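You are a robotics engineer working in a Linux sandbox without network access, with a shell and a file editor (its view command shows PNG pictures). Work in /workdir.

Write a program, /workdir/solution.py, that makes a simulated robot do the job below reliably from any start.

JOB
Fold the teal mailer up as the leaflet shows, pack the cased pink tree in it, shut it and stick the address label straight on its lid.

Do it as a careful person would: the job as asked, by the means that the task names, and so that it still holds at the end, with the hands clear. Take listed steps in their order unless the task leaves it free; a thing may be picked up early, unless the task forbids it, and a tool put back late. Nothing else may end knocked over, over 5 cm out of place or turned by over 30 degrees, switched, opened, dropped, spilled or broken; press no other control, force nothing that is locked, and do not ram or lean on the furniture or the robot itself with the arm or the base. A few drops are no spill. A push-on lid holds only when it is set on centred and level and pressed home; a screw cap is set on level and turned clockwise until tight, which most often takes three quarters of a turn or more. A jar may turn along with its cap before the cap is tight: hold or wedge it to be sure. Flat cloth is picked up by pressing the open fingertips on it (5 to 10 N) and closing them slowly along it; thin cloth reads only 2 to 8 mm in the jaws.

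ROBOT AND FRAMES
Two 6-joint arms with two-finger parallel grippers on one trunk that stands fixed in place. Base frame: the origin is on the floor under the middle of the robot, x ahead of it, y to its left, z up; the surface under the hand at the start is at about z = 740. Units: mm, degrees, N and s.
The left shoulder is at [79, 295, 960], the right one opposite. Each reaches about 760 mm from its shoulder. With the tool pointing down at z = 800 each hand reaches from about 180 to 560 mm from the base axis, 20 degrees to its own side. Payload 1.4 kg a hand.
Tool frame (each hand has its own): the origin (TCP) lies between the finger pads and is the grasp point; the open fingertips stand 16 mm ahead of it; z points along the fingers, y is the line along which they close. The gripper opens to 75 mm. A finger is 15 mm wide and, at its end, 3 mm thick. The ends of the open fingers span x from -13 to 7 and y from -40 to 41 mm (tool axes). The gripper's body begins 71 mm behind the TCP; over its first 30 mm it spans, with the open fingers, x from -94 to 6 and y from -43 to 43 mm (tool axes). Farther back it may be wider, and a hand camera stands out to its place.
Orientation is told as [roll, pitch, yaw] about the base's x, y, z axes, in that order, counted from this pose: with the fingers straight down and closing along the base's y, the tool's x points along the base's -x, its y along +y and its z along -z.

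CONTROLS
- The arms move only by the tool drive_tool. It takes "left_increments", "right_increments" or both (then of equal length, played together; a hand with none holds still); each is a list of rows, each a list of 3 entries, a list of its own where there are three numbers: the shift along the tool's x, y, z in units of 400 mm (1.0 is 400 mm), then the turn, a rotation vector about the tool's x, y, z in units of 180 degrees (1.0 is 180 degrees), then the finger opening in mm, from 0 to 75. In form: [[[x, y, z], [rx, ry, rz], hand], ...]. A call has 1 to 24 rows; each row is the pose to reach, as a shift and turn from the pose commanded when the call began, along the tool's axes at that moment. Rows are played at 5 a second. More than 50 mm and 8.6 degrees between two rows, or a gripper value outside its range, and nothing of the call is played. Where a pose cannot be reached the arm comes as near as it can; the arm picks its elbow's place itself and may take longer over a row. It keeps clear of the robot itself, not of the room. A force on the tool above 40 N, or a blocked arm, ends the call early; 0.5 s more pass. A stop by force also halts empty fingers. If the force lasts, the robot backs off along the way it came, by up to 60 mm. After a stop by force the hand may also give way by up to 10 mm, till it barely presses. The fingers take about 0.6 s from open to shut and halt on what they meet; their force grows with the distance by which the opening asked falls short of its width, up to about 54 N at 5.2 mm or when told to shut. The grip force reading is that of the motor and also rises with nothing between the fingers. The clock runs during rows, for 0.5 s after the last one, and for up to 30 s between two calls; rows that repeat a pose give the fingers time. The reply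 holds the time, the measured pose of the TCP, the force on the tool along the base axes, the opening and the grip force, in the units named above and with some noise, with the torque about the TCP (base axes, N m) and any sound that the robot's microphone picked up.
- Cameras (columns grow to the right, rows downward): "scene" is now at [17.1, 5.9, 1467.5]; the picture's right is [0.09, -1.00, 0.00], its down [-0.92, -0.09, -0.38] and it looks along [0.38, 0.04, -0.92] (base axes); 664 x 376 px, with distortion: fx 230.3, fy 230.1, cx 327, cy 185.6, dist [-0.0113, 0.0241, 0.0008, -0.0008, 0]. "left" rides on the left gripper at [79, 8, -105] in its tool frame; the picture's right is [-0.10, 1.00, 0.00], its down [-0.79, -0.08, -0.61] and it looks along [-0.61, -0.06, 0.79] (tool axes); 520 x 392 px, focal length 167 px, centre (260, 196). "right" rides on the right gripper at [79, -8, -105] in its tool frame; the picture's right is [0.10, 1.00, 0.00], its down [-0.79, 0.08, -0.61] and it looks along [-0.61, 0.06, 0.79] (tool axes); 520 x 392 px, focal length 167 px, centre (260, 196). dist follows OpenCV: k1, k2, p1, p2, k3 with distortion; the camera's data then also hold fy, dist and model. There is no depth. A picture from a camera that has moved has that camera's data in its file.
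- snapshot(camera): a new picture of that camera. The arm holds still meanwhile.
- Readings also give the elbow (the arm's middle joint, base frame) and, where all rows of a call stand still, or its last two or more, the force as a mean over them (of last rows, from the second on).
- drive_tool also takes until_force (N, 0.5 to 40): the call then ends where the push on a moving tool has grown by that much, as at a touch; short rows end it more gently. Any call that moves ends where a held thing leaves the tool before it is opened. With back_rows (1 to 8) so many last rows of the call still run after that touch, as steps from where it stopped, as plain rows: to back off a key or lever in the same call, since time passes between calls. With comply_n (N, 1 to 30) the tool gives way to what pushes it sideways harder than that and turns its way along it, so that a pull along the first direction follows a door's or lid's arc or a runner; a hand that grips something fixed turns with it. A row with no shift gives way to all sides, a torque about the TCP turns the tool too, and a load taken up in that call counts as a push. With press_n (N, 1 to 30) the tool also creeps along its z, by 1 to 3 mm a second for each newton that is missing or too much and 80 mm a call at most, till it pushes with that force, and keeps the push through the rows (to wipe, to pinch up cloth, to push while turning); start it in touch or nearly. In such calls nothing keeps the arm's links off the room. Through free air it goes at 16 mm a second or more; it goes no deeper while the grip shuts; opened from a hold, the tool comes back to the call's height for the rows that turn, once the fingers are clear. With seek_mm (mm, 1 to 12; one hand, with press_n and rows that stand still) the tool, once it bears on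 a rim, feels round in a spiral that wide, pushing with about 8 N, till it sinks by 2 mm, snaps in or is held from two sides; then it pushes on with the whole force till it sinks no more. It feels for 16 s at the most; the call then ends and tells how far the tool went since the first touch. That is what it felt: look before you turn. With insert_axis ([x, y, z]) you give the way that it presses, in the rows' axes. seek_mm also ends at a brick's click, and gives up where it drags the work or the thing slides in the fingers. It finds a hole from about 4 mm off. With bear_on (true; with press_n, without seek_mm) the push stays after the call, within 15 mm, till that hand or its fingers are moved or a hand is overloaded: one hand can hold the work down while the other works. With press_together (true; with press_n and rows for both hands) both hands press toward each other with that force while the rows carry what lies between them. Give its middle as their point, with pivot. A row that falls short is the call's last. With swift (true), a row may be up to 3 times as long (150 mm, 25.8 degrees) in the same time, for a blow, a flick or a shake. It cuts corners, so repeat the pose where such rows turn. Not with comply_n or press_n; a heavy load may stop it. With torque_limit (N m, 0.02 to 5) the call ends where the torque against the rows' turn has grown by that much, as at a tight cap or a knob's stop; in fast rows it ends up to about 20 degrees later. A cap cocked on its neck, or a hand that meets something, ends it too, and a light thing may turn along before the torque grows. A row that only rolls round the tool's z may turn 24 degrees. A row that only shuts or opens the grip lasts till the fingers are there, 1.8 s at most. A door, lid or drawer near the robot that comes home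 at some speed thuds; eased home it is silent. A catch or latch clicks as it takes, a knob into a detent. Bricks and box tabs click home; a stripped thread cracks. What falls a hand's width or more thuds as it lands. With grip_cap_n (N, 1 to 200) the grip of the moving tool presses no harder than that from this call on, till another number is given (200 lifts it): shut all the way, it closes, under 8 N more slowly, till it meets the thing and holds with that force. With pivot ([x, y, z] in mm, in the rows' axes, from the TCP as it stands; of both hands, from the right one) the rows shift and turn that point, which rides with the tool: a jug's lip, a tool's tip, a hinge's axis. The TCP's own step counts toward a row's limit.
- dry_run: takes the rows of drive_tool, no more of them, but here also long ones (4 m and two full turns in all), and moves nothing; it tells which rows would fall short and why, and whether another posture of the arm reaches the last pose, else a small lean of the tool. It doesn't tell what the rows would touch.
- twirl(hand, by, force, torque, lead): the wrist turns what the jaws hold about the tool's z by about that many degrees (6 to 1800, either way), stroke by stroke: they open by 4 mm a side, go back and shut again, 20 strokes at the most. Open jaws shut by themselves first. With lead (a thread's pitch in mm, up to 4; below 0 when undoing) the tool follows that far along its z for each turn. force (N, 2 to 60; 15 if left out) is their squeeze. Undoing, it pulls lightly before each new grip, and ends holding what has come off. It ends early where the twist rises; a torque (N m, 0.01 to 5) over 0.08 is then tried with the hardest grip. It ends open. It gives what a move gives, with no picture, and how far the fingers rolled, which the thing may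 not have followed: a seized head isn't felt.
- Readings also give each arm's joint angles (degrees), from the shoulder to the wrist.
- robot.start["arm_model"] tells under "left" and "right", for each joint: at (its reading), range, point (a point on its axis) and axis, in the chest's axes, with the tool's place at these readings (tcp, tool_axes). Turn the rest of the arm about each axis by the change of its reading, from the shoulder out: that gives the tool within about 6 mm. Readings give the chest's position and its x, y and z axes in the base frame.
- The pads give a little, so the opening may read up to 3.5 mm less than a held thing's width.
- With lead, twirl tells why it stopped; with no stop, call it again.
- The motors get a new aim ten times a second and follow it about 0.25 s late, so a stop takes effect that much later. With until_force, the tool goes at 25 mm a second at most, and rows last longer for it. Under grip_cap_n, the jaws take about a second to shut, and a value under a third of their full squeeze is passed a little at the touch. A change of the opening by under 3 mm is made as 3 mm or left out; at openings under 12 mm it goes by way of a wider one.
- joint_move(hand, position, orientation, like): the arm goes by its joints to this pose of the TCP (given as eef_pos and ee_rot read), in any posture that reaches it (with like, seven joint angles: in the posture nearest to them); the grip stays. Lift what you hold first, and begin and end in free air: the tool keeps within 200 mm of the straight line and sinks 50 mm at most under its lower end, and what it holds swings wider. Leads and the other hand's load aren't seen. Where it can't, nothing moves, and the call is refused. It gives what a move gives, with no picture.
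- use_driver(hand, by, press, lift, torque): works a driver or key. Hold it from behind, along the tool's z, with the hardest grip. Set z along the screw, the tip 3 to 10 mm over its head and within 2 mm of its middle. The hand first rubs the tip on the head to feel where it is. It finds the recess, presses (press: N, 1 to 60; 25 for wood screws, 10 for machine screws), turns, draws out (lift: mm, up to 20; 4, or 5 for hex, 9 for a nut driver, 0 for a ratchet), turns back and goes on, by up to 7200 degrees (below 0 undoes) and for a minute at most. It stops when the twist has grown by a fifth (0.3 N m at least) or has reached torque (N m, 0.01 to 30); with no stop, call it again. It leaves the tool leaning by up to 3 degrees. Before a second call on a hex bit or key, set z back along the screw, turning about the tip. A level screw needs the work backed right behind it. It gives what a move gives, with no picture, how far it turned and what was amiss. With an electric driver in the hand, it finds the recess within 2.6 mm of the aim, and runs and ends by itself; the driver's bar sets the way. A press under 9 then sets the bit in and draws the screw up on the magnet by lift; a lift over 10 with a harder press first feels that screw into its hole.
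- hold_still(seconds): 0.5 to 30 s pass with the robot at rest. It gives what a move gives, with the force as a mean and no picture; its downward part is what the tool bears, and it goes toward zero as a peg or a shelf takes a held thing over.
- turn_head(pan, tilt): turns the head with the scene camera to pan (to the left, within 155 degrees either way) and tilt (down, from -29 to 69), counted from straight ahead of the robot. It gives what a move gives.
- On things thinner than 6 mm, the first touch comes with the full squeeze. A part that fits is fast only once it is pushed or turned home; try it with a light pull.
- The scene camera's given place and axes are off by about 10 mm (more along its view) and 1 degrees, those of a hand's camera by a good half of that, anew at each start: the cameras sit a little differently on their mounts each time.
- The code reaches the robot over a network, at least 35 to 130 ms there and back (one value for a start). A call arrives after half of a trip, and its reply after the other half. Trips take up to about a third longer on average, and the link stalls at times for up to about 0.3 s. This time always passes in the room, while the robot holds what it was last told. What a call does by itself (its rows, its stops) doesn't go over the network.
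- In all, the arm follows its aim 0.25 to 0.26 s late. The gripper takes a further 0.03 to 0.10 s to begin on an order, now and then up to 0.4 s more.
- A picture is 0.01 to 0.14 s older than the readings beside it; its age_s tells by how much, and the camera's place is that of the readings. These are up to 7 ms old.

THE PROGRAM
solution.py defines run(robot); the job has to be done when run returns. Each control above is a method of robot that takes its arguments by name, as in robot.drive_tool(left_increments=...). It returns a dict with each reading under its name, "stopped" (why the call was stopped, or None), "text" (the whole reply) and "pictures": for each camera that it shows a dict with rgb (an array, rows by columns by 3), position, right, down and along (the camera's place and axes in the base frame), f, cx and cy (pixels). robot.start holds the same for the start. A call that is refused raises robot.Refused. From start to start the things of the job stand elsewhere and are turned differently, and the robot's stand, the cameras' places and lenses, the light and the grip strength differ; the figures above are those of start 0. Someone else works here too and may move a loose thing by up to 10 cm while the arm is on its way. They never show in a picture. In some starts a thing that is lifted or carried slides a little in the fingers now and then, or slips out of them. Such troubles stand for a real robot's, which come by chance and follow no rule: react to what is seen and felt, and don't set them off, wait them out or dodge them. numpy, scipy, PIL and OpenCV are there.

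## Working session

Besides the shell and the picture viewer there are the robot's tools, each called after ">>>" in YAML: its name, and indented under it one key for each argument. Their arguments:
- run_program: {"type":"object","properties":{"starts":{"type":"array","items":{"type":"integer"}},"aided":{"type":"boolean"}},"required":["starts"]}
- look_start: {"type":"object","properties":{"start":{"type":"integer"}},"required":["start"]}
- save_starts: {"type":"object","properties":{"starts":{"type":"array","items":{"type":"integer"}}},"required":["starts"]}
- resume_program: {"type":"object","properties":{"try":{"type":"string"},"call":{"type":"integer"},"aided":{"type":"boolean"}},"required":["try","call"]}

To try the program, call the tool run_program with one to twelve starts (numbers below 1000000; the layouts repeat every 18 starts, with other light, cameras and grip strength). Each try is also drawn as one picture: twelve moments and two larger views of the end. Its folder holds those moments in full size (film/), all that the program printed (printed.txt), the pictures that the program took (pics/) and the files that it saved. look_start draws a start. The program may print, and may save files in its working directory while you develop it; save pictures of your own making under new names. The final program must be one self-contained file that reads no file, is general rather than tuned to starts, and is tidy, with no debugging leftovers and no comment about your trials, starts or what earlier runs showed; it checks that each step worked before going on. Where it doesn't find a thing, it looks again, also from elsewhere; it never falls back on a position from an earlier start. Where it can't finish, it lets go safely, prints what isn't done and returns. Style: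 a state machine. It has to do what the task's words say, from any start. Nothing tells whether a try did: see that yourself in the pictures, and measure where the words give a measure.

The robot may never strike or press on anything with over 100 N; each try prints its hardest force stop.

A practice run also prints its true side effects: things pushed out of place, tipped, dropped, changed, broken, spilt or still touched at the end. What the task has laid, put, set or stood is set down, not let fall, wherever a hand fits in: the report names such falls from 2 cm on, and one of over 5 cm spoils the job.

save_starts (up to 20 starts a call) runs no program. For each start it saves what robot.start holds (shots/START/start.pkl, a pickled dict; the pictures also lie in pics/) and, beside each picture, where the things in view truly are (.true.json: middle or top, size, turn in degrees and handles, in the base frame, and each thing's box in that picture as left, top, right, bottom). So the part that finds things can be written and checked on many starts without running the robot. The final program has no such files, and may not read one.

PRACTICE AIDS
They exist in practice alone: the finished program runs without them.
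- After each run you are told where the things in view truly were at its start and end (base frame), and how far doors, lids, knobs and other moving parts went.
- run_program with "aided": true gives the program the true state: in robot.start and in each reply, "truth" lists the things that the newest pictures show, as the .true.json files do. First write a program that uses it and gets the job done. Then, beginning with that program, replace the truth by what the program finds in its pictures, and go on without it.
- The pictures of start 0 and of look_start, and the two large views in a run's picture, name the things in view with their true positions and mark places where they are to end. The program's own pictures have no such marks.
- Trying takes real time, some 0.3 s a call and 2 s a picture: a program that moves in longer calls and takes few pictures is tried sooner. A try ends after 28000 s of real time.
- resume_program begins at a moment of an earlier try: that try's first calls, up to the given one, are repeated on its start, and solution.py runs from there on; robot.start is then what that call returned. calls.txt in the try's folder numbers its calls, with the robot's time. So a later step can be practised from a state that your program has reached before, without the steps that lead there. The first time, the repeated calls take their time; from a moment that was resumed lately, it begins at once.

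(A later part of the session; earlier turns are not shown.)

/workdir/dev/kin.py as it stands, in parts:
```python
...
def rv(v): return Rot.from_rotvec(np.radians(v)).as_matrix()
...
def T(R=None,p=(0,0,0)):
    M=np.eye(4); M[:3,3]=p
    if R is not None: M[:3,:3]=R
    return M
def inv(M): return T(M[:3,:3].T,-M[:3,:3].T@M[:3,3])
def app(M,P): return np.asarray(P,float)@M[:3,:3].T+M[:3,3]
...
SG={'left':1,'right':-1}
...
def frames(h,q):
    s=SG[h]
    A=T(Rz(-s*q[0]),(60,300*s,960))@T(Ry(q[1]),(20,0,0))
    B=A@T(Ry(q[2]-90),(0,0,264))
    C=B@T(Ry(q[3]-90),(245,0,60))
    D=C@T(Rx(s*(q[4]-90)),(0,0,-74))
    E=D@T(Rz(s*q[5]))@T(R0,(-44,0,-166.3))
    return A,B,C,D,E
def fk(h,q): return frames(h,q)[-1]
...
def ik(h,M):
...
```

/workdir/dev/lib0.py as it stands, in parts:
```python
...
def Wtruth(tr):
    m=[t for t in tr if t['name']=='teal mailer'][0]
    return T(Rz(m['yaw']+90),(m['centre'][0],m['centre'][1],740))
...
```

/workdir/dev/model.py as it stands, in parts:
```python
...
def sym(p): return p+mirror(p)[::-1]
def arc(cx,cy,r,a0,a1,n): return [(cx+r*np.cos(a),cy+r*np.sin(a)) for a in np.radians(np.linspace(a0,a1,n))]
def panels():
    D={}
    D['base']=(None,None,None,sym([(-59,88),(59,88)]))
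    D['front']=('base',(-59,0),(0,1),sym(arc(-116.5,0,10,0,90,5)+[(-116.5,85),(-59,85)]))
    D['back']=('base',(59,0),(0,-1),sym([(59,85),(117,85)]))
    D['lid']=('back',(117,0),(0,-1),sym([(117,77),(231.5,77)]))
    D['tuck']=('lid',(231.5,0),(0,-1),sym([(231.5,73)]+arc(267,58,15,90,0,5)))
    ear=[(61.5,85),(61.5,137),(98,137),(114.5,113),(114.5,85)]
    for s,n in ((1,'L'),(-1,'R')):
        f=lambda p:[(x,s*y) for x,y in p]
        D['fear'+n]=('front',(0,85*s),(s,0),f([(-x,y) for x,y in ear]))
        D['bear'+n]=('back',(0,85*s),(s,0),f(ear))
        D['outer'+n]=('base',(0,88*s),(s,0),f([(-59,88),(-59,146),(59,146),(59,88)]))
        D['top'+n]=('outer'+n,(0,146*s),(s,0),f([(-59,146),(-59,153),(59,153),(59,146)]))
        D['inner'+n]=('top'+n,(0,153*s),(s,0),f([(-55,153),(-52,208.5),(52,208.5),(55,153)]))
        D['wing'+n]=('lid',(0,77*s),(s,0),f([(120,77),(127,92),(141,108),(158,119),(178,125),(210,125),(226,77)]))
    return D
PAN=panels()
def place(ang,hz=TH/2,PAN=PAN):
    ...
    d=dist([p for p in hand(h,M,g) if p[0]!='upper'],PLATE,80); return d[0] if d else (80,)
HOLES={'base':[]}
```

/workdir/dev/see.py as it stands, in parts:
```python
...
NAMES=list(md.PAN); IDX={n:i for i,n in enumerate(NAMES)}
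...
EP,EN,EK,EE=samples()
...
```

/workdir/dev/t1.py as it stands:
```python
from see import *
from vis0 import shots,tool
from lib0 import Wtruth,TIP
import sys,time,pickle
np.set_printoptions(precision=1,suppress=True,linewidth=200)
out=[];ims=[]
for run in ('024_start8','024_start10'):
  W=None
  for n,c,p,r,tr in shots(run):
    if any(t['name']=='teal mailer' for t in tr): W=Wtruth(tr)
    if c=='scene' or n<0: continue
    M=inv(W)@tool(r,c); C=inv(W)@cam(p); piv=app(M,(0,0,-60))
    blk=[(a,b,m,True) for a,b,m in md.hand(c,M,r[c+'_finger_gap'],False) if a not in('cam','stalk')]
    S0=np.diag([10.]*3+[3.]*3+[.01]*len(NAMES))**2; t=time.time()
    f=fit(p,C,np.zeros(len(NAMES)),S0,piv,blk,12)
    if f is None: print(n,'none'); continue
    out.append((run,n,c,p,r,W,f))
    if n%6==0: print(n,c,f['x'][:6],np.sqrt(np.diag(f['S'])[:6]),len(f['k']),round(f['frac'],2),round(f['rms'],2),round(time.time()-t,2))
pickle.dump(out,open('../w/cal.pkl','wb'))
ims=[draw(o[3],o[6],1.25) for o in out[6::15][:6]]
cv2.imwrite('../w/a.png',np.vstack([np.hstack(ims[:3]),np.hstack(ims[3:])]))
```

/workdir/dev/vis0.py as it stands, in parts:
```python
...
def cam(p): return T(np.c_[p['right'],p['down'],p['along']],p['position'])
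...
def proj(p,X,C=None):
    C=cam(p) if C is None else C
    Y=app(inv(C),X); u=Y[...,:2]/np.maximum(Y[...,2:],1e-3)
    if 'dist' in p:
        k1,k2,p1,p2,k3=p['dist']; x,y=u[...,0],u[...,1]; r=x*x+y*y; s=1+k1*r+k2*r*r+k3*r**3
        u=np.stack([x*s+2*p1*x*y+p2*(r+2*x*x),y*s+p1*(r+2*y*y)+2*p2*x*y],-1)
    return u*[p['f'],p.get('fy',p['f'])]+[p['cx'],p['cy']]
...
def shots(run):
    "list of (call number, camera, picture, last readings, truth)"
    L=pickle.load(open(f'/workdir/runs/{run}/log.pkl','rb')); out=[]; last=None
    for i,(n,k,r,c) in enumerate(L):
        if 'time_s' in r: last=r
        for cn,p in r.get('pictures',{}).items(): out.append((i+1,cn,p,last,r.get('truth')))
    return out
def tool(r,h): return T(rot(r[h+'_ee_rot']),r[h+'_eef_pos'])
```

View /workdir/w/a.png

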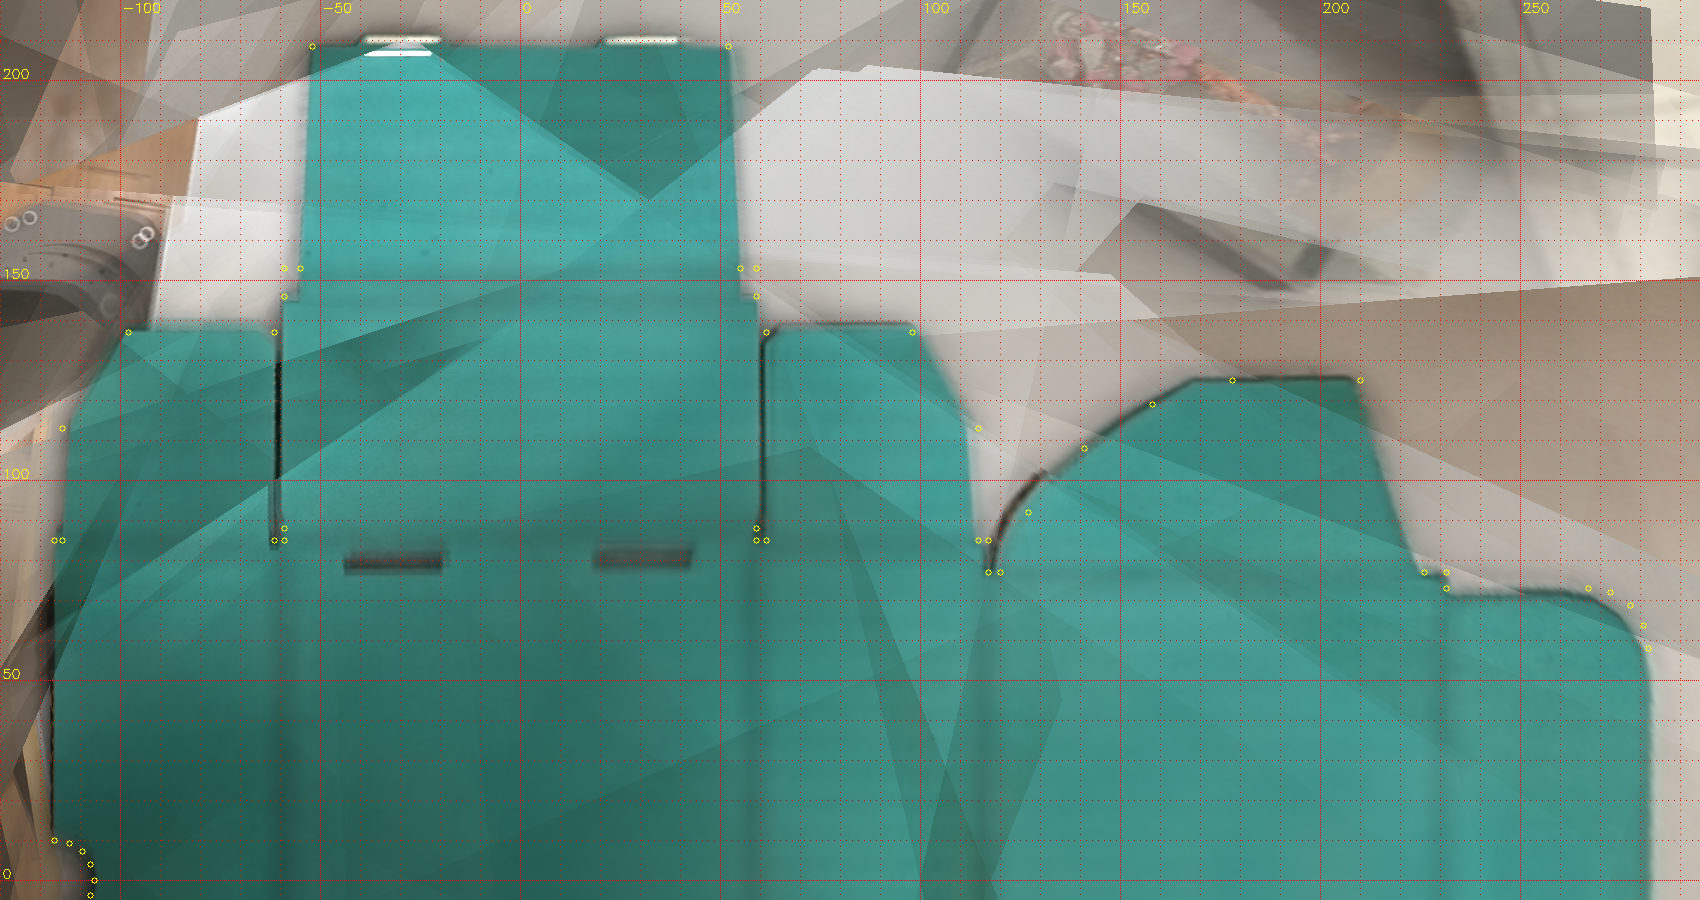

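```bash
cd /workdir/dev; python3 - <<'E'
import json,glob,collections
from kin import *
from lib0 import Wtruth
G=collections.defaultdict(list)
for f in glob.glob('../shots/*/pics/*.true.json'):
    t=json.load(open(f))['things']
    if not any(x['name']=='teal mailer' for x in t): continue
    W=Wtruth(t)
    for x in t:
        if 'pivot' in x and 'teal' in x['name']:
            a=app(inv(W),x['pivot']); G[x['name'][12:].replace('left ','').replace('right ','')].append([a[0] if 'ear' not in x['name'] else abs(a[0]),abs(a[1]),a[2]])
for k,v in G.items(): print(k,len(v),np.mean(v,0).round(2))
E
python3 - <<'E'
s=open('model.py').read()
a=s.index("def panels():"); b=s.index("PAN=panels()")
s=s[:a]+'''def panels():
    D={}
    D['base']=(None,None,None,sym([(-59,88),(59,88)]))
    D['front']=('base',(-59,0),(0,1),sym(arc(-116.7,0,11,15,90,4)+[(-116.7,84.7),(-59,84.7)]))
    D['back']=('base',(59,0),(0,-1),sym([(59,84.7),(117,84.7)]))
    D['lid']=('back',(117,0),(0,-1),sym([(117,76.5),(231.5,76.5)]))
    D['tuck']=('lid',(231.5,0),(0,-1),sym([(231.5,71)]+arc(265.5,54,17,90,0,5)))
    ear=[(61,84.7),(61,134),(65,138),(98,138),(108,123),(111.5,112),(114,84.7)]
    for s,n in ((1,'L'),(-1,'R')):
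        f=lambda p:[(x,s*y) for x,y in p]
        D['fear'+n]=('front',(0,84.7*s),(s,0),f([(-x,y) for x,y in ear]))
        D['bear'+n]=('back',(0,84.7*s),(s,0),f(ear))
        D['outer'+n]=('base',(0,88*s),(s,0),f([(-59,88),(-59,145.5),(59,145.5),(59,88)]))
        D['top'+n]=('outer'+n,(0,146*s),(s,0),f([(-55.3,145.5),(-55.3,152.5),(55.3,152.5),(55.3,145.5)]))
        D['inner'+n]=('top'+n,(0,152.5*s),(s,0),f([(-55.3,152.5),(-52.5,208.5),(52.5,208.5),(55.3,152.5)]))
        D['wing'+n]=('lid',(0,76.5*s),(s,0),f([(118,76.5),(120,88),(125,96),(131,101),(168,125),(208,125),(225,76.5)]))
    return D
'''+s[b:]
s=s.replace("HOLES={'base':[]}","HOLES={'base':[[(a*18,b*77.5),(a*43,b*77.5),(a*43,b*82.5),(a*18,b*82.5)] for a in (1,-1) for b in (1,-1)]}")
open('model.py','w').write(s)
E
python3 t1.py | cut -c1-100 | head -4; cat > t3.py <<'E'
from see import *
import pickle,collections
out=pickle.load(open('../w/cal.pkl','rb')); G=collections.defaultdict(list)
for run,n,c,p,r,W,f in out:
    if f['frac']<.7: continue
    k=f['k']; g=-(f['J'][:,:3]*EN[k]).sum(1)
    for i in np.flatnonzero(f['ok']&(g>.6)): G[(NAMES[EK[k[i]]].rstrip('LR'),EE[k[i]])].append(f['r'][i]/g[i])
for k in sorted(G):
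    if len(G[k])>30: print(k[0],k[1],len(G[k]),round(np.median(G[k]),2),end=' | ')
E
python3 t3.py
```

```text
back ear 54 [88.8 84.8  1. ]
outer wall 60 [ 0.  88.3  1. ]
wall top 51 [  0.4 146.2   1. ]
lid wing 39 [172.9  76.7   1. ]
inner wall 63 [  0.2 153.1   1. ]
back wall 33 [59.   0.4  1. ]
lid 24 [117.1   0.5   1. ]
front ear 54 [88.7 84.9  1. ]
front wall 30 [-59.    0.4   1. ]
tuck flap 15 [231.5   0.8   1. ]
6 left [-15.7   1.7   6.   -2.1  -1.    2.1] [1.8 2.  3.2 0.3 0.3 0.2] 222 0.93 0.34 0.17
12 left [-14.8   1.5   5.8  -2.2  -1.    2. ] [1.9 2.  3.2 0.3 0.3 0.3] 216 0.94 0.31 0.17
18 left [-6.7 -4.4  4.9 -1.1 -0.9  3.4] [0.4 1.  0.6 0.2 0.1 0.1] 362 0.88 0.38 0.24
24 left [-1.7  9.4  6.6 -0.7  1.2  2.3] [0.6 0.6 0.7 0.1 0.2 0.1] 467 0.92 0.47 0.29
back 1 97 -1.06 | base 1 85 -0.89 | base 3 87 -0.11 | base 100 437 0.37 | base 101 42 0.12 | base 102 436 -0.26 | base 103 48 0.23 | base 200 404 0.4 | base 201 47 -0.14 | base 202 415 -0.1 | base 203 54 0.27 | base 300 453 0.17 | base 301 59 -0.61 | base 302 455 -0.05 | base 303 49 0.66 | base 400 400 0.28 | base 401 50 -0.16 | base 402 407 0.04 | base 403 55 0.43 | bear 0 806 -1.06 | bear 1 97 -0.66 | bear 2 928 0.18 | bear 3 308 -0.35 | bear 4 197 0.1 | bear 5 564 0.26 | fear 0 1153 -1.29 | fear 1 64 -0.28 | fear 2 556 0.18 | fear 3 336 0.04 | fear 4 221 0.46 | fear 5 802 0.77 | front 3 1608 -0.1 | front 7 1526 -0.19 | inner 0 1021 0.0 | inner 1 1218 -0.18 | inner 2 980 -0.02 | outer 0 1371 0.41 | outer 1 122 -0.01 | outer 2 965 0.2 | top 0 79 0.05 | top 2 75 -0.23 | tuck 0 298 0.08 | tuck 5 66 -0.06 | tuck 10 173 0.12 | wing 0 149 -1.38 | wing 1 120 -2.12 | wing 2 68 -1.73 | wing 3 829 0.31 | wing 4 584 -0.32 | wing 5 219 -0.43 | 
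```

```bash
cd /workdir/dev; python3 - <<'E'
s=open('model.py').read()
s=s.replace("ear=[(61,84.7),(61,134),(65,138),(98,138),(108,123),(111.5,112),(114,84.7)]","ear=[(61.9,84.7),(61.9,134),(65.5,138.1),(98,138.1),(107.8,123),(111.8,112),(114.5,84.7)]")
s=s.replace("(118,76.5),(120,88),(125,96),(131,101),(168,125),(208,125),(225,76.5)","(119,76.5),(121.7,87.5),(126.3,95),(131.5,100.8),(168,124.9),(207.6,124.7),(224.6,76.5)")
s=s.replace("(0,88*s),(s,0),f([(-59,88),(-59,145.5),(59,145.5),(59,88)])","(0,88.2*s),(s,0),f([(-59.2,88),(-59.2,145.5),(59.2,145.5),(59.2,88)])").replace("(0,152.5*s)","(0,153*s)").replace("(0,146*s)","(0,146.1*s)")
s=s.replace("arc(-116.7,0,11,15,90,4)+[(-116.7,84.7)","arc(-116.6,0,11,15,90,4)+[(-116.6,84.7)")
open('model.py','w').write(s)
E
python3 t1.py >/dev/null; cat > t4.py <<'E'
from see import *
from vis0 import tool
import pickle
from scipy.optimize import least_squares
np.set_printoptions(precision=1,suppress=True,linewidth=200)
out=pickle.load(open('../w/cal.pkl','rb'))
def grav(h,q):
    def U(q):
        A,B,C,D,E=frames(h,q); return 9.81e-3*(1.2*app(A,(0,0,140))[2]+1.0*app(B,(130,0,50))[2]+.45*app(C,(20,0,-50))[2]+.4*app(D,(0,0,-30))[2]+.55*app(E,(-35,0,-75))[2])
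    return np.array([(U(q+d*.01)-U(q))/np.radians(.01) for d in np.eye(6)])
def se(d): return T(rv(d[3:6]),d[:3])
for run in ('024_start8','024_start10'):
  for h in SG:
    O=[o for o in out if o[0]==run and o[2]==h and o[6]['frac']>.7]; O=O[3:18]
    D=[]
    for _,n,c,p,r,W,f in O:
        q=np.delete(r[h+'_joint angles'],2); M=tool(r,h); Mn=inv(M)@cam(p); q=ik(h,M)
        D.append((q,Mn,W,f,np.linalg.cholesky(np.linalg.inv(f['S'][:6,:6]/4+np.diag([.2]*3+[.05]*3)**2)).T,app(inv(W)@M,(0,0,-60))+f['x'][:3],grav(h,q)))
    def res(x,mode,raw=0):
        o=[]
        for q,Mn,W,f,Lc,piv,g in D:
            dq=x[:6]+(-x[18:24]*g if mode>0 else 0)+(-x[24:30]*np.tanh(g/.1) if mode>1 else 0)
            C=inv(W)@T(None,(350,0,740))@se(x[12:18])@T(None,(-350,0,-740))@fk(h,q+dq)@Mn@se(x[6:12]); E=f['C']@inv(C)
            e=np.r_[app(E,piv)-piv,Rot.from_matrix(E[:3,:3]).as_rotvec(degrees=True)]
            o.append(e if raw else Lc@e)
        return np.array(o) if raw else np.r_[np.concatenate(o),x/np.array([3]*6+[6,6,8,1,1,1]+[2,2,2,.3,.3,.5]+[.5]*6+[1]*6)]
    for mode in (0,1,2):
        s=least_squares(res,np.zeros(30),args=(mode,),loss='soft_l1'); r=res(s.x,mode,1)
        print(run,h,mode,round(s.cost,1),'rms',r.std(0).round(2),'dq',s.x[:6],'mnt',s.x[6:12],'base',s.x[12:18],'flex',s.x[18:24].round(2) if mode else '',s.x[24:] if mode>1 else '')
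print(Mn)
E
python3 t4.py
```

```text
024_start8 left 0 121.5 rms [1.1 1.4 0.9 0.2 0.2 0.2] dq [-0.9  0.9  0.2 -1.  -1.5  2.1] mnt [ 4.1  5.5 -9.4  0.2  0.4 -0.1] base [-0.7  0.7  2.4  0.4 -1.1  0. ] flex  
024_start8 left 1 106.9 rms [0.9 1.3 0.8 0.2 0.2 0.2] dq [-0.9  0.2 -0.2 -0.6 -1.6  2.2] mnt [ 4.3  4.6 -8.9  0.1  0.4 -0.1] base [-0.5  0.8  0.8  0.4 -1.1 -0.1] flex [0.  0.1 0.  0.4 0.3 0.2] 
024_start8 left 2 97.3 rms [1.  1.2 0.9 0.2 0.2 0.2] dq [-0.9  0.3 -0.3 -0.6 -1.5  2.1] mnt [ 4.1  4.6 -8.9  0.1  0.4 -0.2] base [-0.4  0.5  1.   0.3 -1.   0. ] flex [ 0.   0.   0.1  0.2 -0.6  0. ] [-0.   0.  -0.   0.1  0.2  0.5]
024_start8 right 0 118.0 rms [1.3 1.  0.9 0.2 0.2 0.2] dq [-0.1  1.3  0.1  0.   0.1  0.8] mnt [ 2.4  4.7 11.  -0.2  0.3  0.1] base [ 4.   0.9  1.7 -0.2 -1.3  0.5] flex  
024_start8 right 1 105.8 rms [0.9 0.9 0.8 0.3 0.2 0.2] dq [ 0.1  0.2 -0.4  0.4  0.1  0.7] mnt [ 2.4  5.  11.2 -0.2  0.3  0.1] base [ 6.6  1.6 -0.3 -0.1 -1.5  0.3] flex [-0.   0.1  0.1 -0.1  0.5  0.1] 
024_start8 right 2 102.6 rms [1.  0.9 0.8 0.2 0.2 0.2] dq [ 0.1  0.2 -0.3  0.2  0.1  0.7] mnt [ 2.5  4.8 11.3 -0.2  0.3  0.1] base [ 6.6  1.6  0.1 -0.  -1.5  0.3] flex [ 0.   0.1  0.1 -0.1 -0.2  0. ] [ 0.   0.  -0.   0.2  0.2  0.1]
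024_start10 left 0 142.4 rms [1.  2.3 0.8 0.3 0.1 0.2] dq [ 1.   1.4  0.2 -2.3  1.4 -1.5] mnt [ 3.6  1.1 -4.2 -0.1 -0.1  0. ] base [ 0.1 -1.3  8.6  0.1 -1.1  0.3] flex  
024_start10 left 1 122.8 rms [0.8 2.3 0.6 0.3 0.1 0.2] dq [ 1.   0.3  0.4 -1.8  1.5 -1.3] mnt [ 3.1 -0.2 -2.7 -0.1 -0.1  0.1] base [ 0.4 -1.4  6.   0.1 -1.1  0.2] flex [-0.   0.1 -0.1  0.7  0.3  0.3] 
024_start10 left 2 120.8 rms [0.8 2.2 0.6 0.3 0.1 0.2] dq [ 1.   0.3  0.3 -1.8  1.5 -1.3] mnt [ 3.1 -0.1 -2.8 -0.1 -0.1  0.1] base [ 0.6 -1.6  6.1  0.1 -1.1  0.2] flex [ 0.   0.1 -0.1  0.6  0.3  0. ] [ 0.   0.   0.   0.  -0.   0.4]
024_start10 right 0 130.6 rms [0.9 1.2 1.5 0.2 0.2 0.2] dq [ 0.2  0.1  0.2 -1.2  0.1  0.9] mnt [ 2.6  2.7 -3.3 -0.9  0.  -0.1] base [-1.9 -0.1 -2.  -0.1 -0.4 -0.7] flex  
024_start10 right 1 109.6 rms [0.9 1.1 1.3 0.2 0.2 0.2] dq [ 0.1 -0.4 -0.8 -1.3  0.   0.8] mnt [ 3.   1.9 -2.6 -1.   0.  -0. ] base [-1.2  0.2 -0.3 -0.1 -0.5 -0.7] flex [-0.   0.   0.2  0.1  0.6  0.1] 
024_start10 right 2 107.3 rms [0.8 1.1 1.3 0.2 0.2 0.2] dq [ 0.1 -0.3 -0.7 -1.2  0.1  0.8] mnt [ 2.9  1.7 -2.3 -1.   0.  -0. ] base [-1.4  0.1 -0.  -0.1 -0.5 -0.7] flex [-0.   0.   0.2  0.1 -0.1  0. ] [ 0.  -0.  -0.1 -0.1  0.2  0.1]
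[[   0.1   -0.8   -0.6   79.9]
 [   1.     0.1    0.1   -8. ]
 [  -0.    -0.6    0.8 -106. ]
 [   0.     0.     0.     1. ]]
```

```bash
cd /workdir/dev; cat > t5.py <<'E'
from see import *
from vis0 import shots,tool
rows=[]
for run,h in (('024_start8','left'),('024_start8','right'),('024_start10','left')):
    S=[s for s in shots(run) if s[1]==h][:3]; row=[]
    for n,c,p,r,tr in S[::2]:
        print(r[h+'_finger_gap'],end=' ')
        x0,x1=(90,430) if r[h+'_finger_gap']>50 else (170,350)
        row.append(cv2.resize(p['rgb'][155:305,x0:x1,::-1],None,fx=3.4,fy=3.4,interpolation=cv2.INTER_CUBIC))
    rows.append(np.hstack(row))
cv2.imwrite('../w/a.png',(255*(np.vstack(rows)/255.)**.6).astype(np.uint8))
E
python3 t5.py
```

```text
75.0 0.0 75.0 0.0 75.0 0.0 
```

View /workdir/w/a.png

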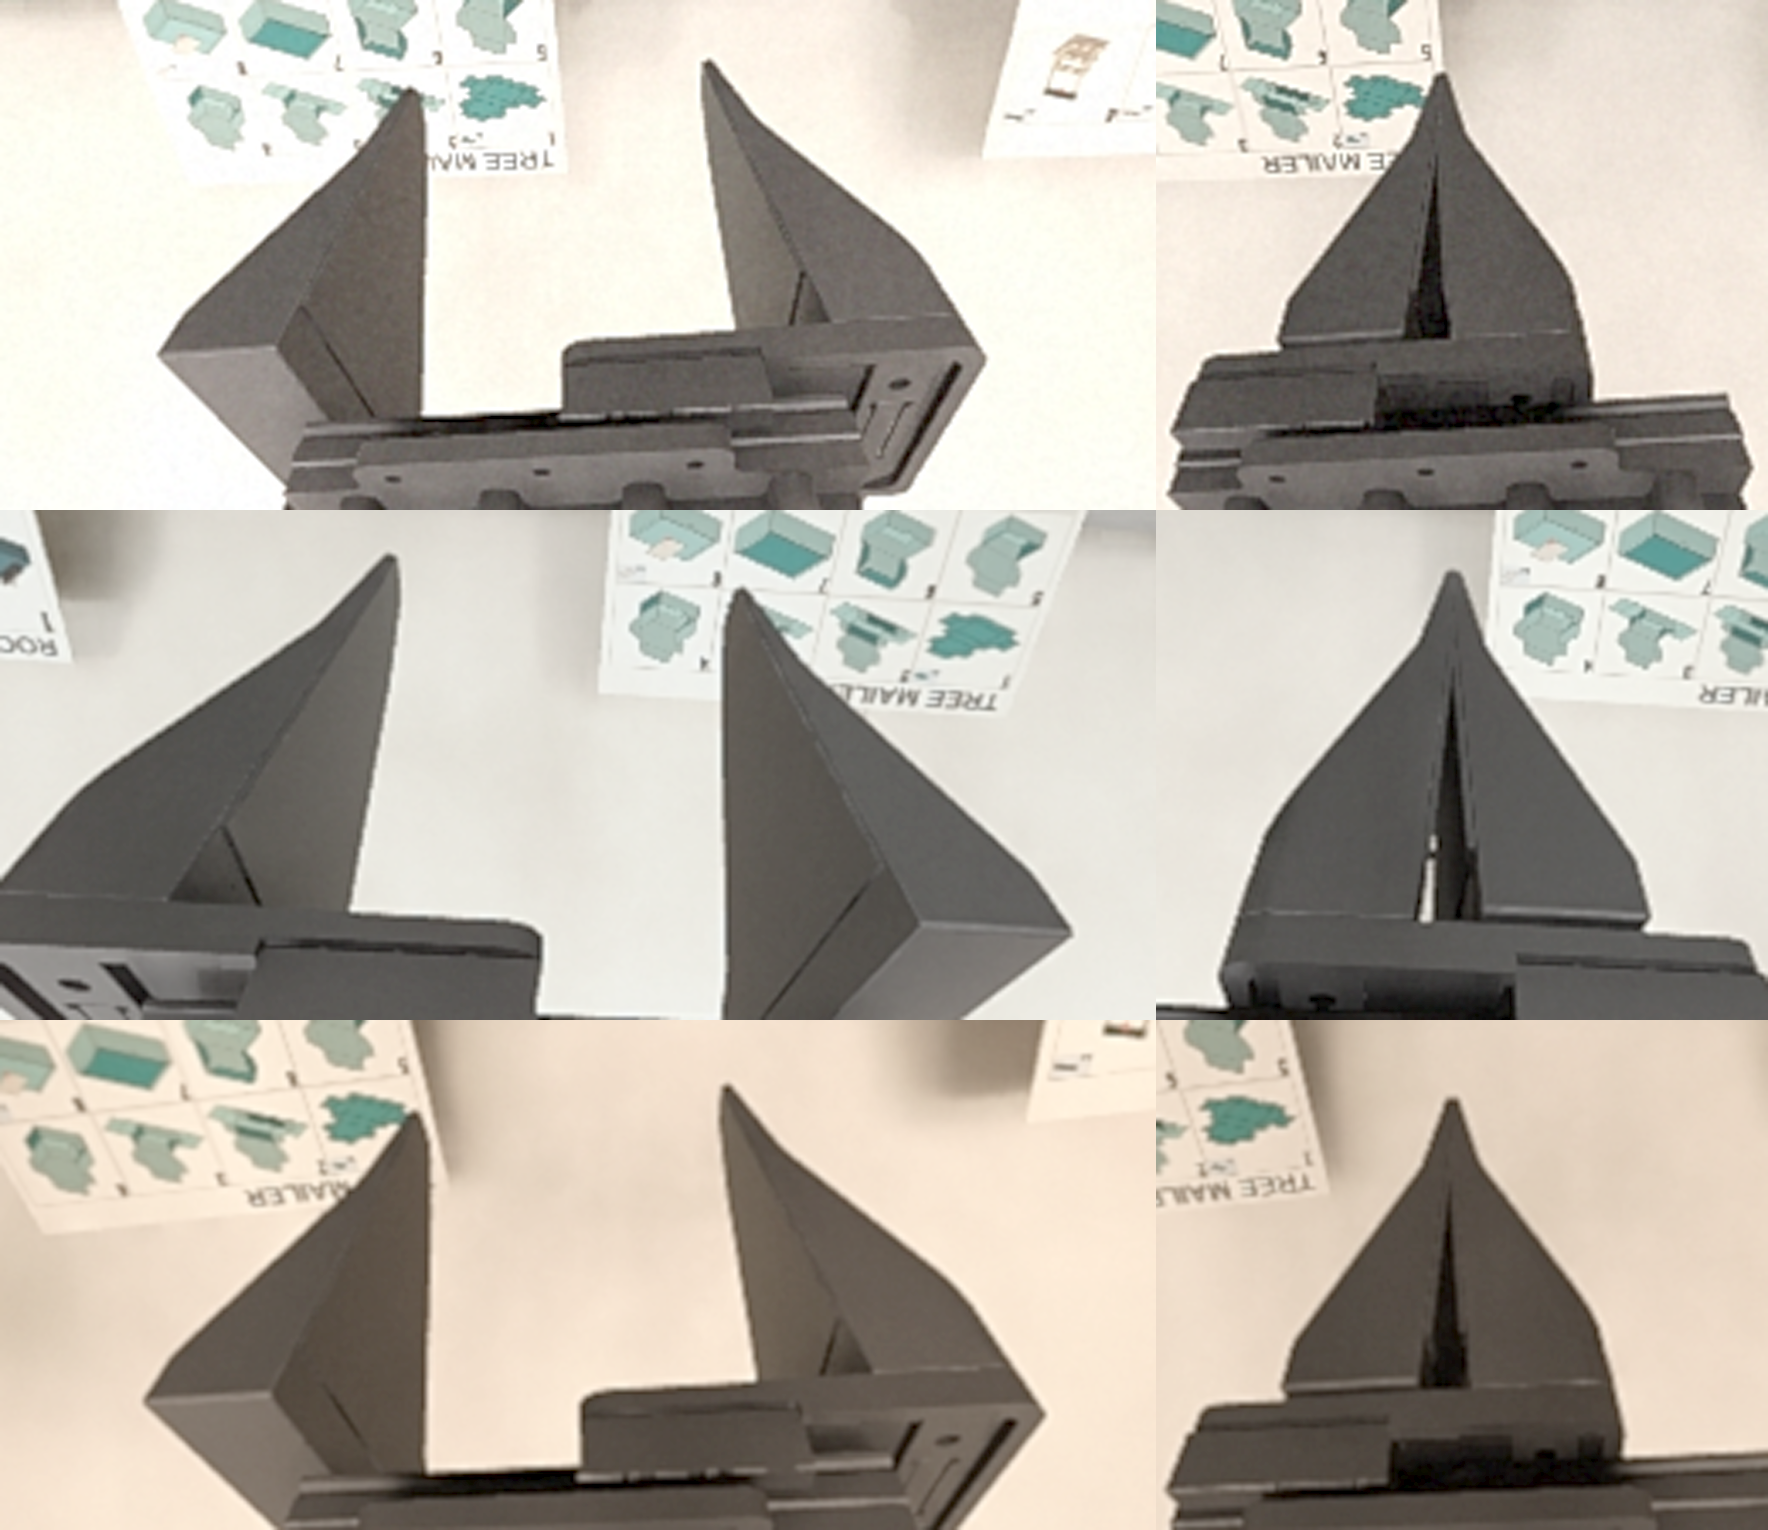

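```bash
cd /workdir/dev; cat >> see.py <<'E'
def apexes(p,n):
    "pixels of the n fingertips, dark against a light ground"
    g=cv2.resize(p['rgb'][130:250,160:360].astype(np.float32).max(2),None,fx=4,fy=4,interpolation=cv2.INTER_CUBIC)
    lo,hi=np.percentile(g[-120:],8),np.percentile(g,70)
    m=cv2.morphologyEx((g<(lo+hi)/2).astype(np.uint8),cv2.MORPH_OPEN,np.ones((5,5)))
    if n==1: m=cv2.morphologyEx(m,cv2.MORPH_CLOSE,np.ones((1,25)))
    k,lab,st,_=cv2.connectedComponentsWithStats(m); out=[]
    for i in sorted(np.argsort(-st[1:,4]*(st[1:,1]+st[1:,3]==len(g)))[:n]+1,key=lambda i:st[i,0]):
        y,x=np.nonzero(lab==i); top=y<y.min()+8
        out.append([(x[top].mean()+.5)/4-.5+160,y.min()/4-.5+130])
    return np.array(out)
E
cat > t6.py <<'E'
from see import *
from vis0 import shots,tool
from scipy.optimize import least_squares
import pickle
np.set_printoptions(precision=2,suppress=True,linewidth=200)
out=pickle.load(open('../w/cal.pkl','rb'))
def se(d): return T(rv(d[3:6]),d[:3])
for run in ('024_start8','024_start10'):
  for h in SG:
    S=[s for s in shots(run) if s[1]==h][:4]; U=[]
    for n,c,p,r,tr in S: U.append((r[h+'_finger_gap'],apexes(p,1 if r[h+'_finger_gap']<5 else 2)))
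    Mn=inv(tool(r,h))@cam(p); print(run,h,[(g,u.ravel().round(1).tolist()) for g,u in U])
    def res(x):
        o=[]
        for g,u in U:
            P=np.array([[6,0,16]] if g<5 else [[6,-g/2-x[6],16],[6,g/2+x[6],16]]); o+=list((proj(p,P,Mn@se(x))-u).ravel()/.3)
        return np.r_[o,x[3:6]/.6]
    s=least_squares(res,np.zeros(7)); print('   ',s.x,abs(res(s.x)[:-3]).max()*.3)
    Mt=Mn@se(s.x)
    for o in [o for o in out if o[0]==run and o[2]==h][-18:]:
        M=o[6]['C']@inv(Mt); z=app(M,[[6,0,16],[-5,0,16]])[:,2]; print(z.min().round(1),f"({o[6]['frac']:.1f})",end=' ')
    print()
E
python3 t6.py
```

```text
024_start8 left [(75.0, [207.9, 179.8, 298.0, 172.2]), (40.0, [233.1, 177.0, 278.0, 173.8]), (0.0, [241.3, 175.8]), (74.8, [207.9, 179.8, 297.8, 172.2])]
    [13.79 -0.83 14.18 -0.26 -3.05 -0.49 -2.53] 9.793929131172009
30.1 (0.8) 20.7 (0.8) 20.6 (0.8) 34.0 (0.9) 19.7 (0.9) 19.6 (0.9) 26.3 (0.8) 20.4 (0.8) 19.7 (0.8) 25.4 (0.7) 15.4 (0.8) 15.2 (0.7) 28.3 (0.9) 15.6 (0.9) 15.3 (0.9) 31.1 (0.8) 23.2 (0.9) 23.0 (0.9) 
024_start8 right [(75.0, [203.9, 167.5, 307.6, 177.5]), (40.0, [227.9, 169.8, 285.3, 175.2]), (0.0, [256.9, 172.0]), (74.8, [204.2, 167.5, 307.5, 177.5])]
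    [ 3.3   1.27 14.81  0.02  0.17 -0.55  1.67] 0.4909936891239113
14.0 (0.9) 4.1 (0.8) 3.9 (0.8) 16.8 (0.8) 3.9 (0.8) 3.7 (0.8) 18.2 (0.9) 3.5 (0.9) 3.4 (0.9) 17.7 (0.9) 5.4 (0.8) 4.4 (0.8) 15.3 (0.9) 3.5 (0.8) 3.3 (0.9) 12.4 (0.7) 4.0 (0.7) 3.8 (0.7) 
024_start10 left [(75.0, [193.7, 176.0, 303.6, 173.8]), (40.0, [232.1, 129.5, 282.5, 175.5]), (0.0, [256.7, 177.5]), (74.7, [192.4, 177.0, 303.5, 173.8])]
    [-16.07   2.25  42.57   0.55  11.75  -6.39  -4.15] 38.066515711167995
46.3 (0.8) 33.0 (0.8) 32.4 (0.8) 44.8 (0.8) 31.7 (0.8) 31.4 (0.8) 26.1 (0.8) 13.4 (0.8) 12.5 (0.7) 26.4 (0.8) 15.5 (0.7) 14.1 (0.7) 53.6 (0.8) 42.2 (0.8) 42.5 (0.8) 34.8 (0.9) 22.9 (0.9) 22.2 (0.9) 
024_start10 right [(75.0, [209.9, 169.8, 302.2, 178.8]), (40.0, [231.1, 172.0, 283.8, 176.2]), (0.0, [254.2, 172.8]), (75.0, [209.9, 169.8, 302.1, 178.8])]
    [ 6.22  2.88 -6.22  0.1  -0.84 -0.67  3.24] 2.367404319634545
8.0 (0.7) -1.7 (0.8) -2.0 (0.8) 12.1 (0.7) -0.7 (0.7) -1.9 (0.7) 14.4 (0.9) -0.2 (0.9) -0.4 (0.9) 11.8 (0.9) -1.4 (0.9) -1.5 (0.9) 13.5 (0.8) 0.5 (0.8) 0.3 (0.7) 14.5 (0.8) 0.1 (0.7) -0.1 (0.7) 
```

```bash
cd /workdir/dev; cat > t7.py <<'E'
from see import *
from vis0 import shots,tool
from scipy.optimize import least_squares
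import pickle
np.set_printoptions(precision=2,suppress=True,linewidth=200)
out=pickle.load(open('../w/cal.pkl','rb'))
def se(d): return T(rv(d[3:6]),d[:3])
ZK=np.array([16,12,5,-2,-10,-20,-32,-44,-53.]); T0=np.array([1.7,2.4,3.6,5,8,13,19,22,23]); ZS=np.array([14,8,0,-10,-20,-32.]); X0=np.array([-6,-12,-19,-29,-38,-50.])
def curves(sh,g):
    t=sh[:9]; xs=sh[9:15]; zb=sh[15]; P=[];N=[]
    for s in (1,-1):
        for z in np.arange(14,-50,-2.): P.append((6,s*(g/2+np.interp(-z,-ZK,t)),z)); N.append(((0,s,0),(0,s*(np.interp(-z+.5,-ZK,t)-np.interp(-z-.5,-ZK,t)),-1)))
        for i in range(6): P.append((6,s*(g/2+t[0]*.5),16)); N.append(((0,0,1),(0,1,0)))
        if g>60:
            for z in np.arange(10,-30,-2.): P.append((np.interp(-z,-ZS,xs),s*g/2,z)); N.append(((-1,0,0),(-1,0,-1)))
            for x in np.arange(3,-16,-2.): P.append((x,s*(g/2+t[-1]),zb)); N.append(((0,0,-1),(1,0,0)))
    return np.array(P),np.array(N,float)
def find(p,C,P,N,R):
    g=p['rgb'].astype(np.float32).mean(2); u=proj(p,P,C); t=proj(p,P+N[:,1]*.1,C)-u; n=np.c_[t[:,1],-t[:,0]]/np.linalg.norm(t,axis=1,keepdims=True)
    n*=np.sign(((proj(p,P+N[:,0]*.1,C)-u)*n).sum(1))[:,None]
    s=np.arange(-R-2,R+2.1,.5); q=(u[:,None]+n[:,None]*s[:,None]).astype(np.float32); v=cv2.remap(g,q[...,0],q[...,1],cv2.INTER_LINEAR)
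    d=v[:,4:]+v[:,3:-1]-v[:,1:-3]-v[:,:-4]; i=d.argmax(1).clip(1,d.shape[1]-2); a=np.arange(len(u)); l,m,r=d[a,i-1],d[a,i],d[a,i+1]
    return u+n*(s[i+2]+(.25*(l-r)/np.minimum(l-2*m+r,-1e-6)).clip(-1,1))[:,None],n,(m>40)
D=[];mt=np.array([[4.1,4.6,-8.9,0,0,0],[2.4,3,12,0,0,0],[3.1,-.2,-2.7,0,0,0],[3,1.9,-2.6,0,0,0]]); keys=[(run,h) for run in ('024_start8','024_start10') for h in SG]
for j,(run,h) in enumerate(keys):
    for n,c,p,r,tr in [s for s in shots(run) if s[1]==h][:3]: D.append((j,p,r[h+'_finger_gap'],inv(tool(r,h))@cam(p)))
x=np.r_[mt.ravel(),T0,X0,-55]
for R in (16,12,8,5,3,2,2):
    E=[find(p,Mn@se(x[6*j:6*j+6]),*curves(x[24:],g),R) for j,p,g,Mn in D]
    def res(x): return np.r_[np.concatenate([((proj(p,curves(x[24:],g)[0],Mn@se(x[6*j:6*j+6]))-q)*n).sum(1)[ok] for (j,p,g,Mn),(q,n,ok) in zip(D,E)]),(x[:24].reshape(4,6)[:,3:]/.4).ravel(),(x[24:]-np.r_[T0,X0,-55])/8]
    s=least_squares(res,x,loss='cauchy',f_scale=max(.3,R/8),max_nfev=12); x=s.x
r=res(x); print('res',np.percentile(abs(r),[50,80,95])); print(x[:24].reshape(4,6),x[24:33],x[33:])
for j,(run,h) in enumerate(keys):
    Mt=D[3*j][3]@se(x[6*j:6*j+6])
    print([round(float(app(o[6]['C']@inv(Mt),[[6,0,16],[-5,0,16]])[:,2].min()),1) for i,o in enumerate([o for o in out if o[0]==run and o[2]==h][-18:]) if i%3])
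ims=[]
for j,p,g,Mn in D[::3]:
    im=cv2.resize(p['rgb'][150:320,70:450,::-1],None,fx=2.4,fy=2.4,interpolation=cv2.INTER_CUBIC)
    for u in proj(p,curves(x[24:],g)[0],Mn@se(x[6*j:6*j+6])): cv2.circle(im,tuple(int(v) for v in (u+.5-(70,150))*2.4),1,(0,0,255),-1)
    ims.append(im)
cv2.imwrite('../w/a.png',np.vstack([np.hstack(ims[:2]),np.hstack(ims[2:])]))
E
python3 t7.py
```

```text
res [0.19 0.37 0.64]
[[ 4.6   2.04 -1.66  0.18  0.61  0.08]
 [ 1.72  0.68 19.2   0.1   0.68 -0.34]
 [ 1.28  1.34  4.56  0.59  0.07 -0.11]
 [ 2.25 -0.29  3.9  -0.65  0.47 -0.52]] [ 1.57  2.26  3.5   4.71  6.14 10.23 15.25 20.27 23.44] [-10.33 -17.17 -22.98 -29.55 -35.63 -44.15 -57.85]
[9.0, 8.9, 7.2, 7.1, 8.1, 7.4, 6.8, 6.8, 6.5, 6.2, 8.4, 8.2]
[6.6, 6.4, 7.1, 6.9, 7.4, 7.3, 9.1, 8.0, 7.4, 7.2, 5.9, 5.6]
[7.9, 7.6, 7.6, 7.3, 6.3, 6.0, 6.2, 5.9, 9.0, 8.7, 7.1, 6.9]
[8.3, 8.1, 8.6, 7.4, 8.9, 8.8, 7.9, 7.8, 6.5, 6.2, 6.3, 6.1]
```

View /workdir/w/a.png

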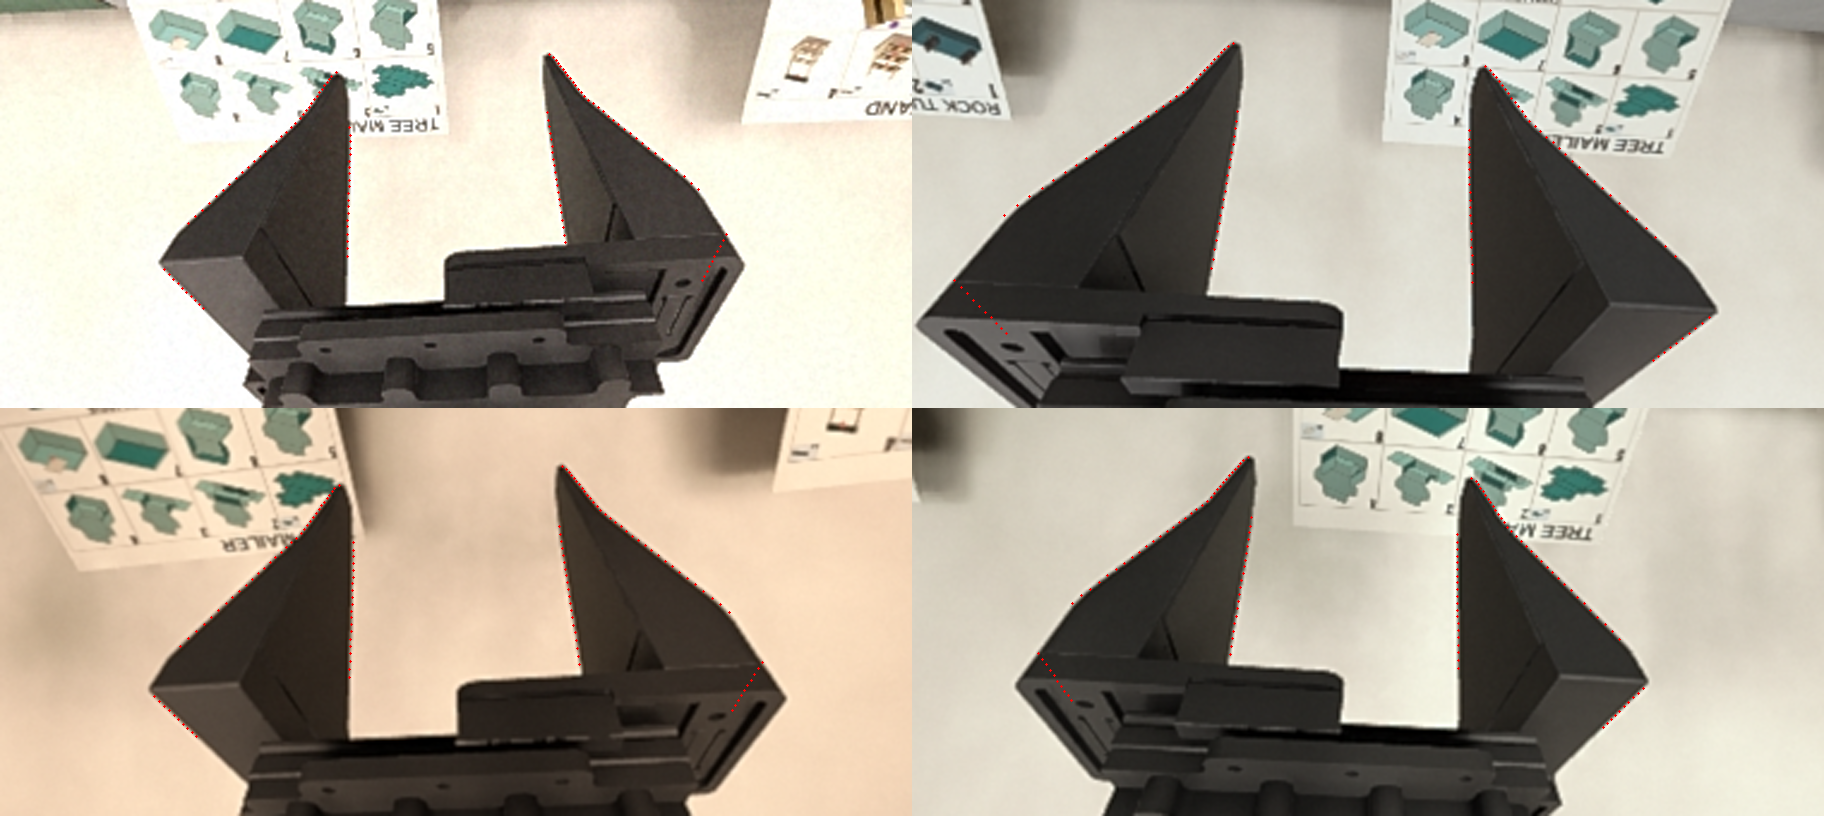

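```bash
cd /workdir/dev; python3 - <<'E'
s=open('t7.py').read()
s=s.replace("P.append((6,s*(g/2+np.interp(-z,-ZK,t)),z))","P.append((6+sh[16]*(16-z)/70,s*(g/2+np.interp(-z,-ZK,t)),z))")
s=s.replace("P.append((x,s*(g/2+t[-1]),zb))","P.append((x+sh[16],s*(g/2+t[-1]),zb))")
s=s.replace("t=sh[:9];","g=g*(1+sh[17]/100); t=sh[:9];").replace("T0,X0,-55]","T0,X0,-55,0,0,-5,0]")
s=s.replace("for R in (16","""TO=[(j,o[6]['C'],o[1]) for j,(run,h) in enumerate(keys) for i,o in enumerate([o for o in out if o[0]==run and o[2]==h][-18:]) if i%3==1]
def touch(x):
    o=[]
    for j,C,n in TO:
        M=C@inv(D[3*j][3]@se(x[6*j:6*j+6])); a,r=x[42:44]
        o.append(app(M,[[xx,y,16-r] for xx in (6-r,a+r) for y in (-1.5,1.5)])[:,2].min()-r-2.4)
    return np.array(o)
for R in (16""").replace("(x[:24].reshape(4,6)[:,3:]/.4).ravel(),","(x[:24].reshape(4,6)[:,3:]/.4).ravel(),touch(x)*.4,")
s=s[:s.index("for j,(run,h) in enumerate(keys):\n    Mt")]+"""
for (j,C,n),e in zip(TO,touch(x)):
    M=C@inv(D[3*j][3]); print(j,M[2,:2].round(1),round(e,1),end=' | ')
"""
open('t7.py','w').write(s)
E
python3 t7.py
```

```text
res [0.17 0.35 0.56]
[[ 4.37  2.3  -8.07 -0.01  0.77  0.17]
 [ 1.95  1.19 13.48 -0.04  0.59 -0.44]
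 [ 1.49  1.06 -1.52  0.17  0.03 -0.03]
 [ 2.66 -0.37 -2.2  -0.98  0.32 -0.59]] [ 1.71  2.36  3.56  4.77  6.    9.69 14.67 19.54 23.05] [-10.56 -17.09 -22.96 -29.45 -35.48 -43.57 -62.16   1.09   3.97  -3.49  -1.96]
0 [-0.1  0.3] 1.0 | 0 [ 0.  -0.4] -0.6 | 0 [0.2 0.5] -0.3 | 0 [-0.4  0.2] -0.1 | 0 [-0.4 -0.1] -0.4 | 0 [0.3 0.1] -0.3 | 1 [-0.2 -0.6] -0.1 | 1 [-0.2  0.2] 0.1 | 1 [0.  0.2] -0.2 | 1 [-0.  -0.2] 1.5 | 1 [ 0.1 -0.3] -0.5 | 1 [-0.6  0.2] 0.2 | 2 [0.1 0.5] 0.2 | 2 [-0.2 -0.1] 0.2 | 2 [-0.5  0.5] 0.7 | 2 [-0.6  0.3] 0.3 | 2 [ 0.2 -0.1] 0.6 | 2 [-0.4  0.4] 0.3 | 3 [0.3 0.2] -0.2 | 3 [0.1 0.1] 0.6 | 3 [0.1 0.3] 0.9 | 3 [ 0.1 -0.2] -0.3 | 3 [-0.4 -0.1] 0.1 | 3 [-0.4 -0.1] -0.4 | 
```

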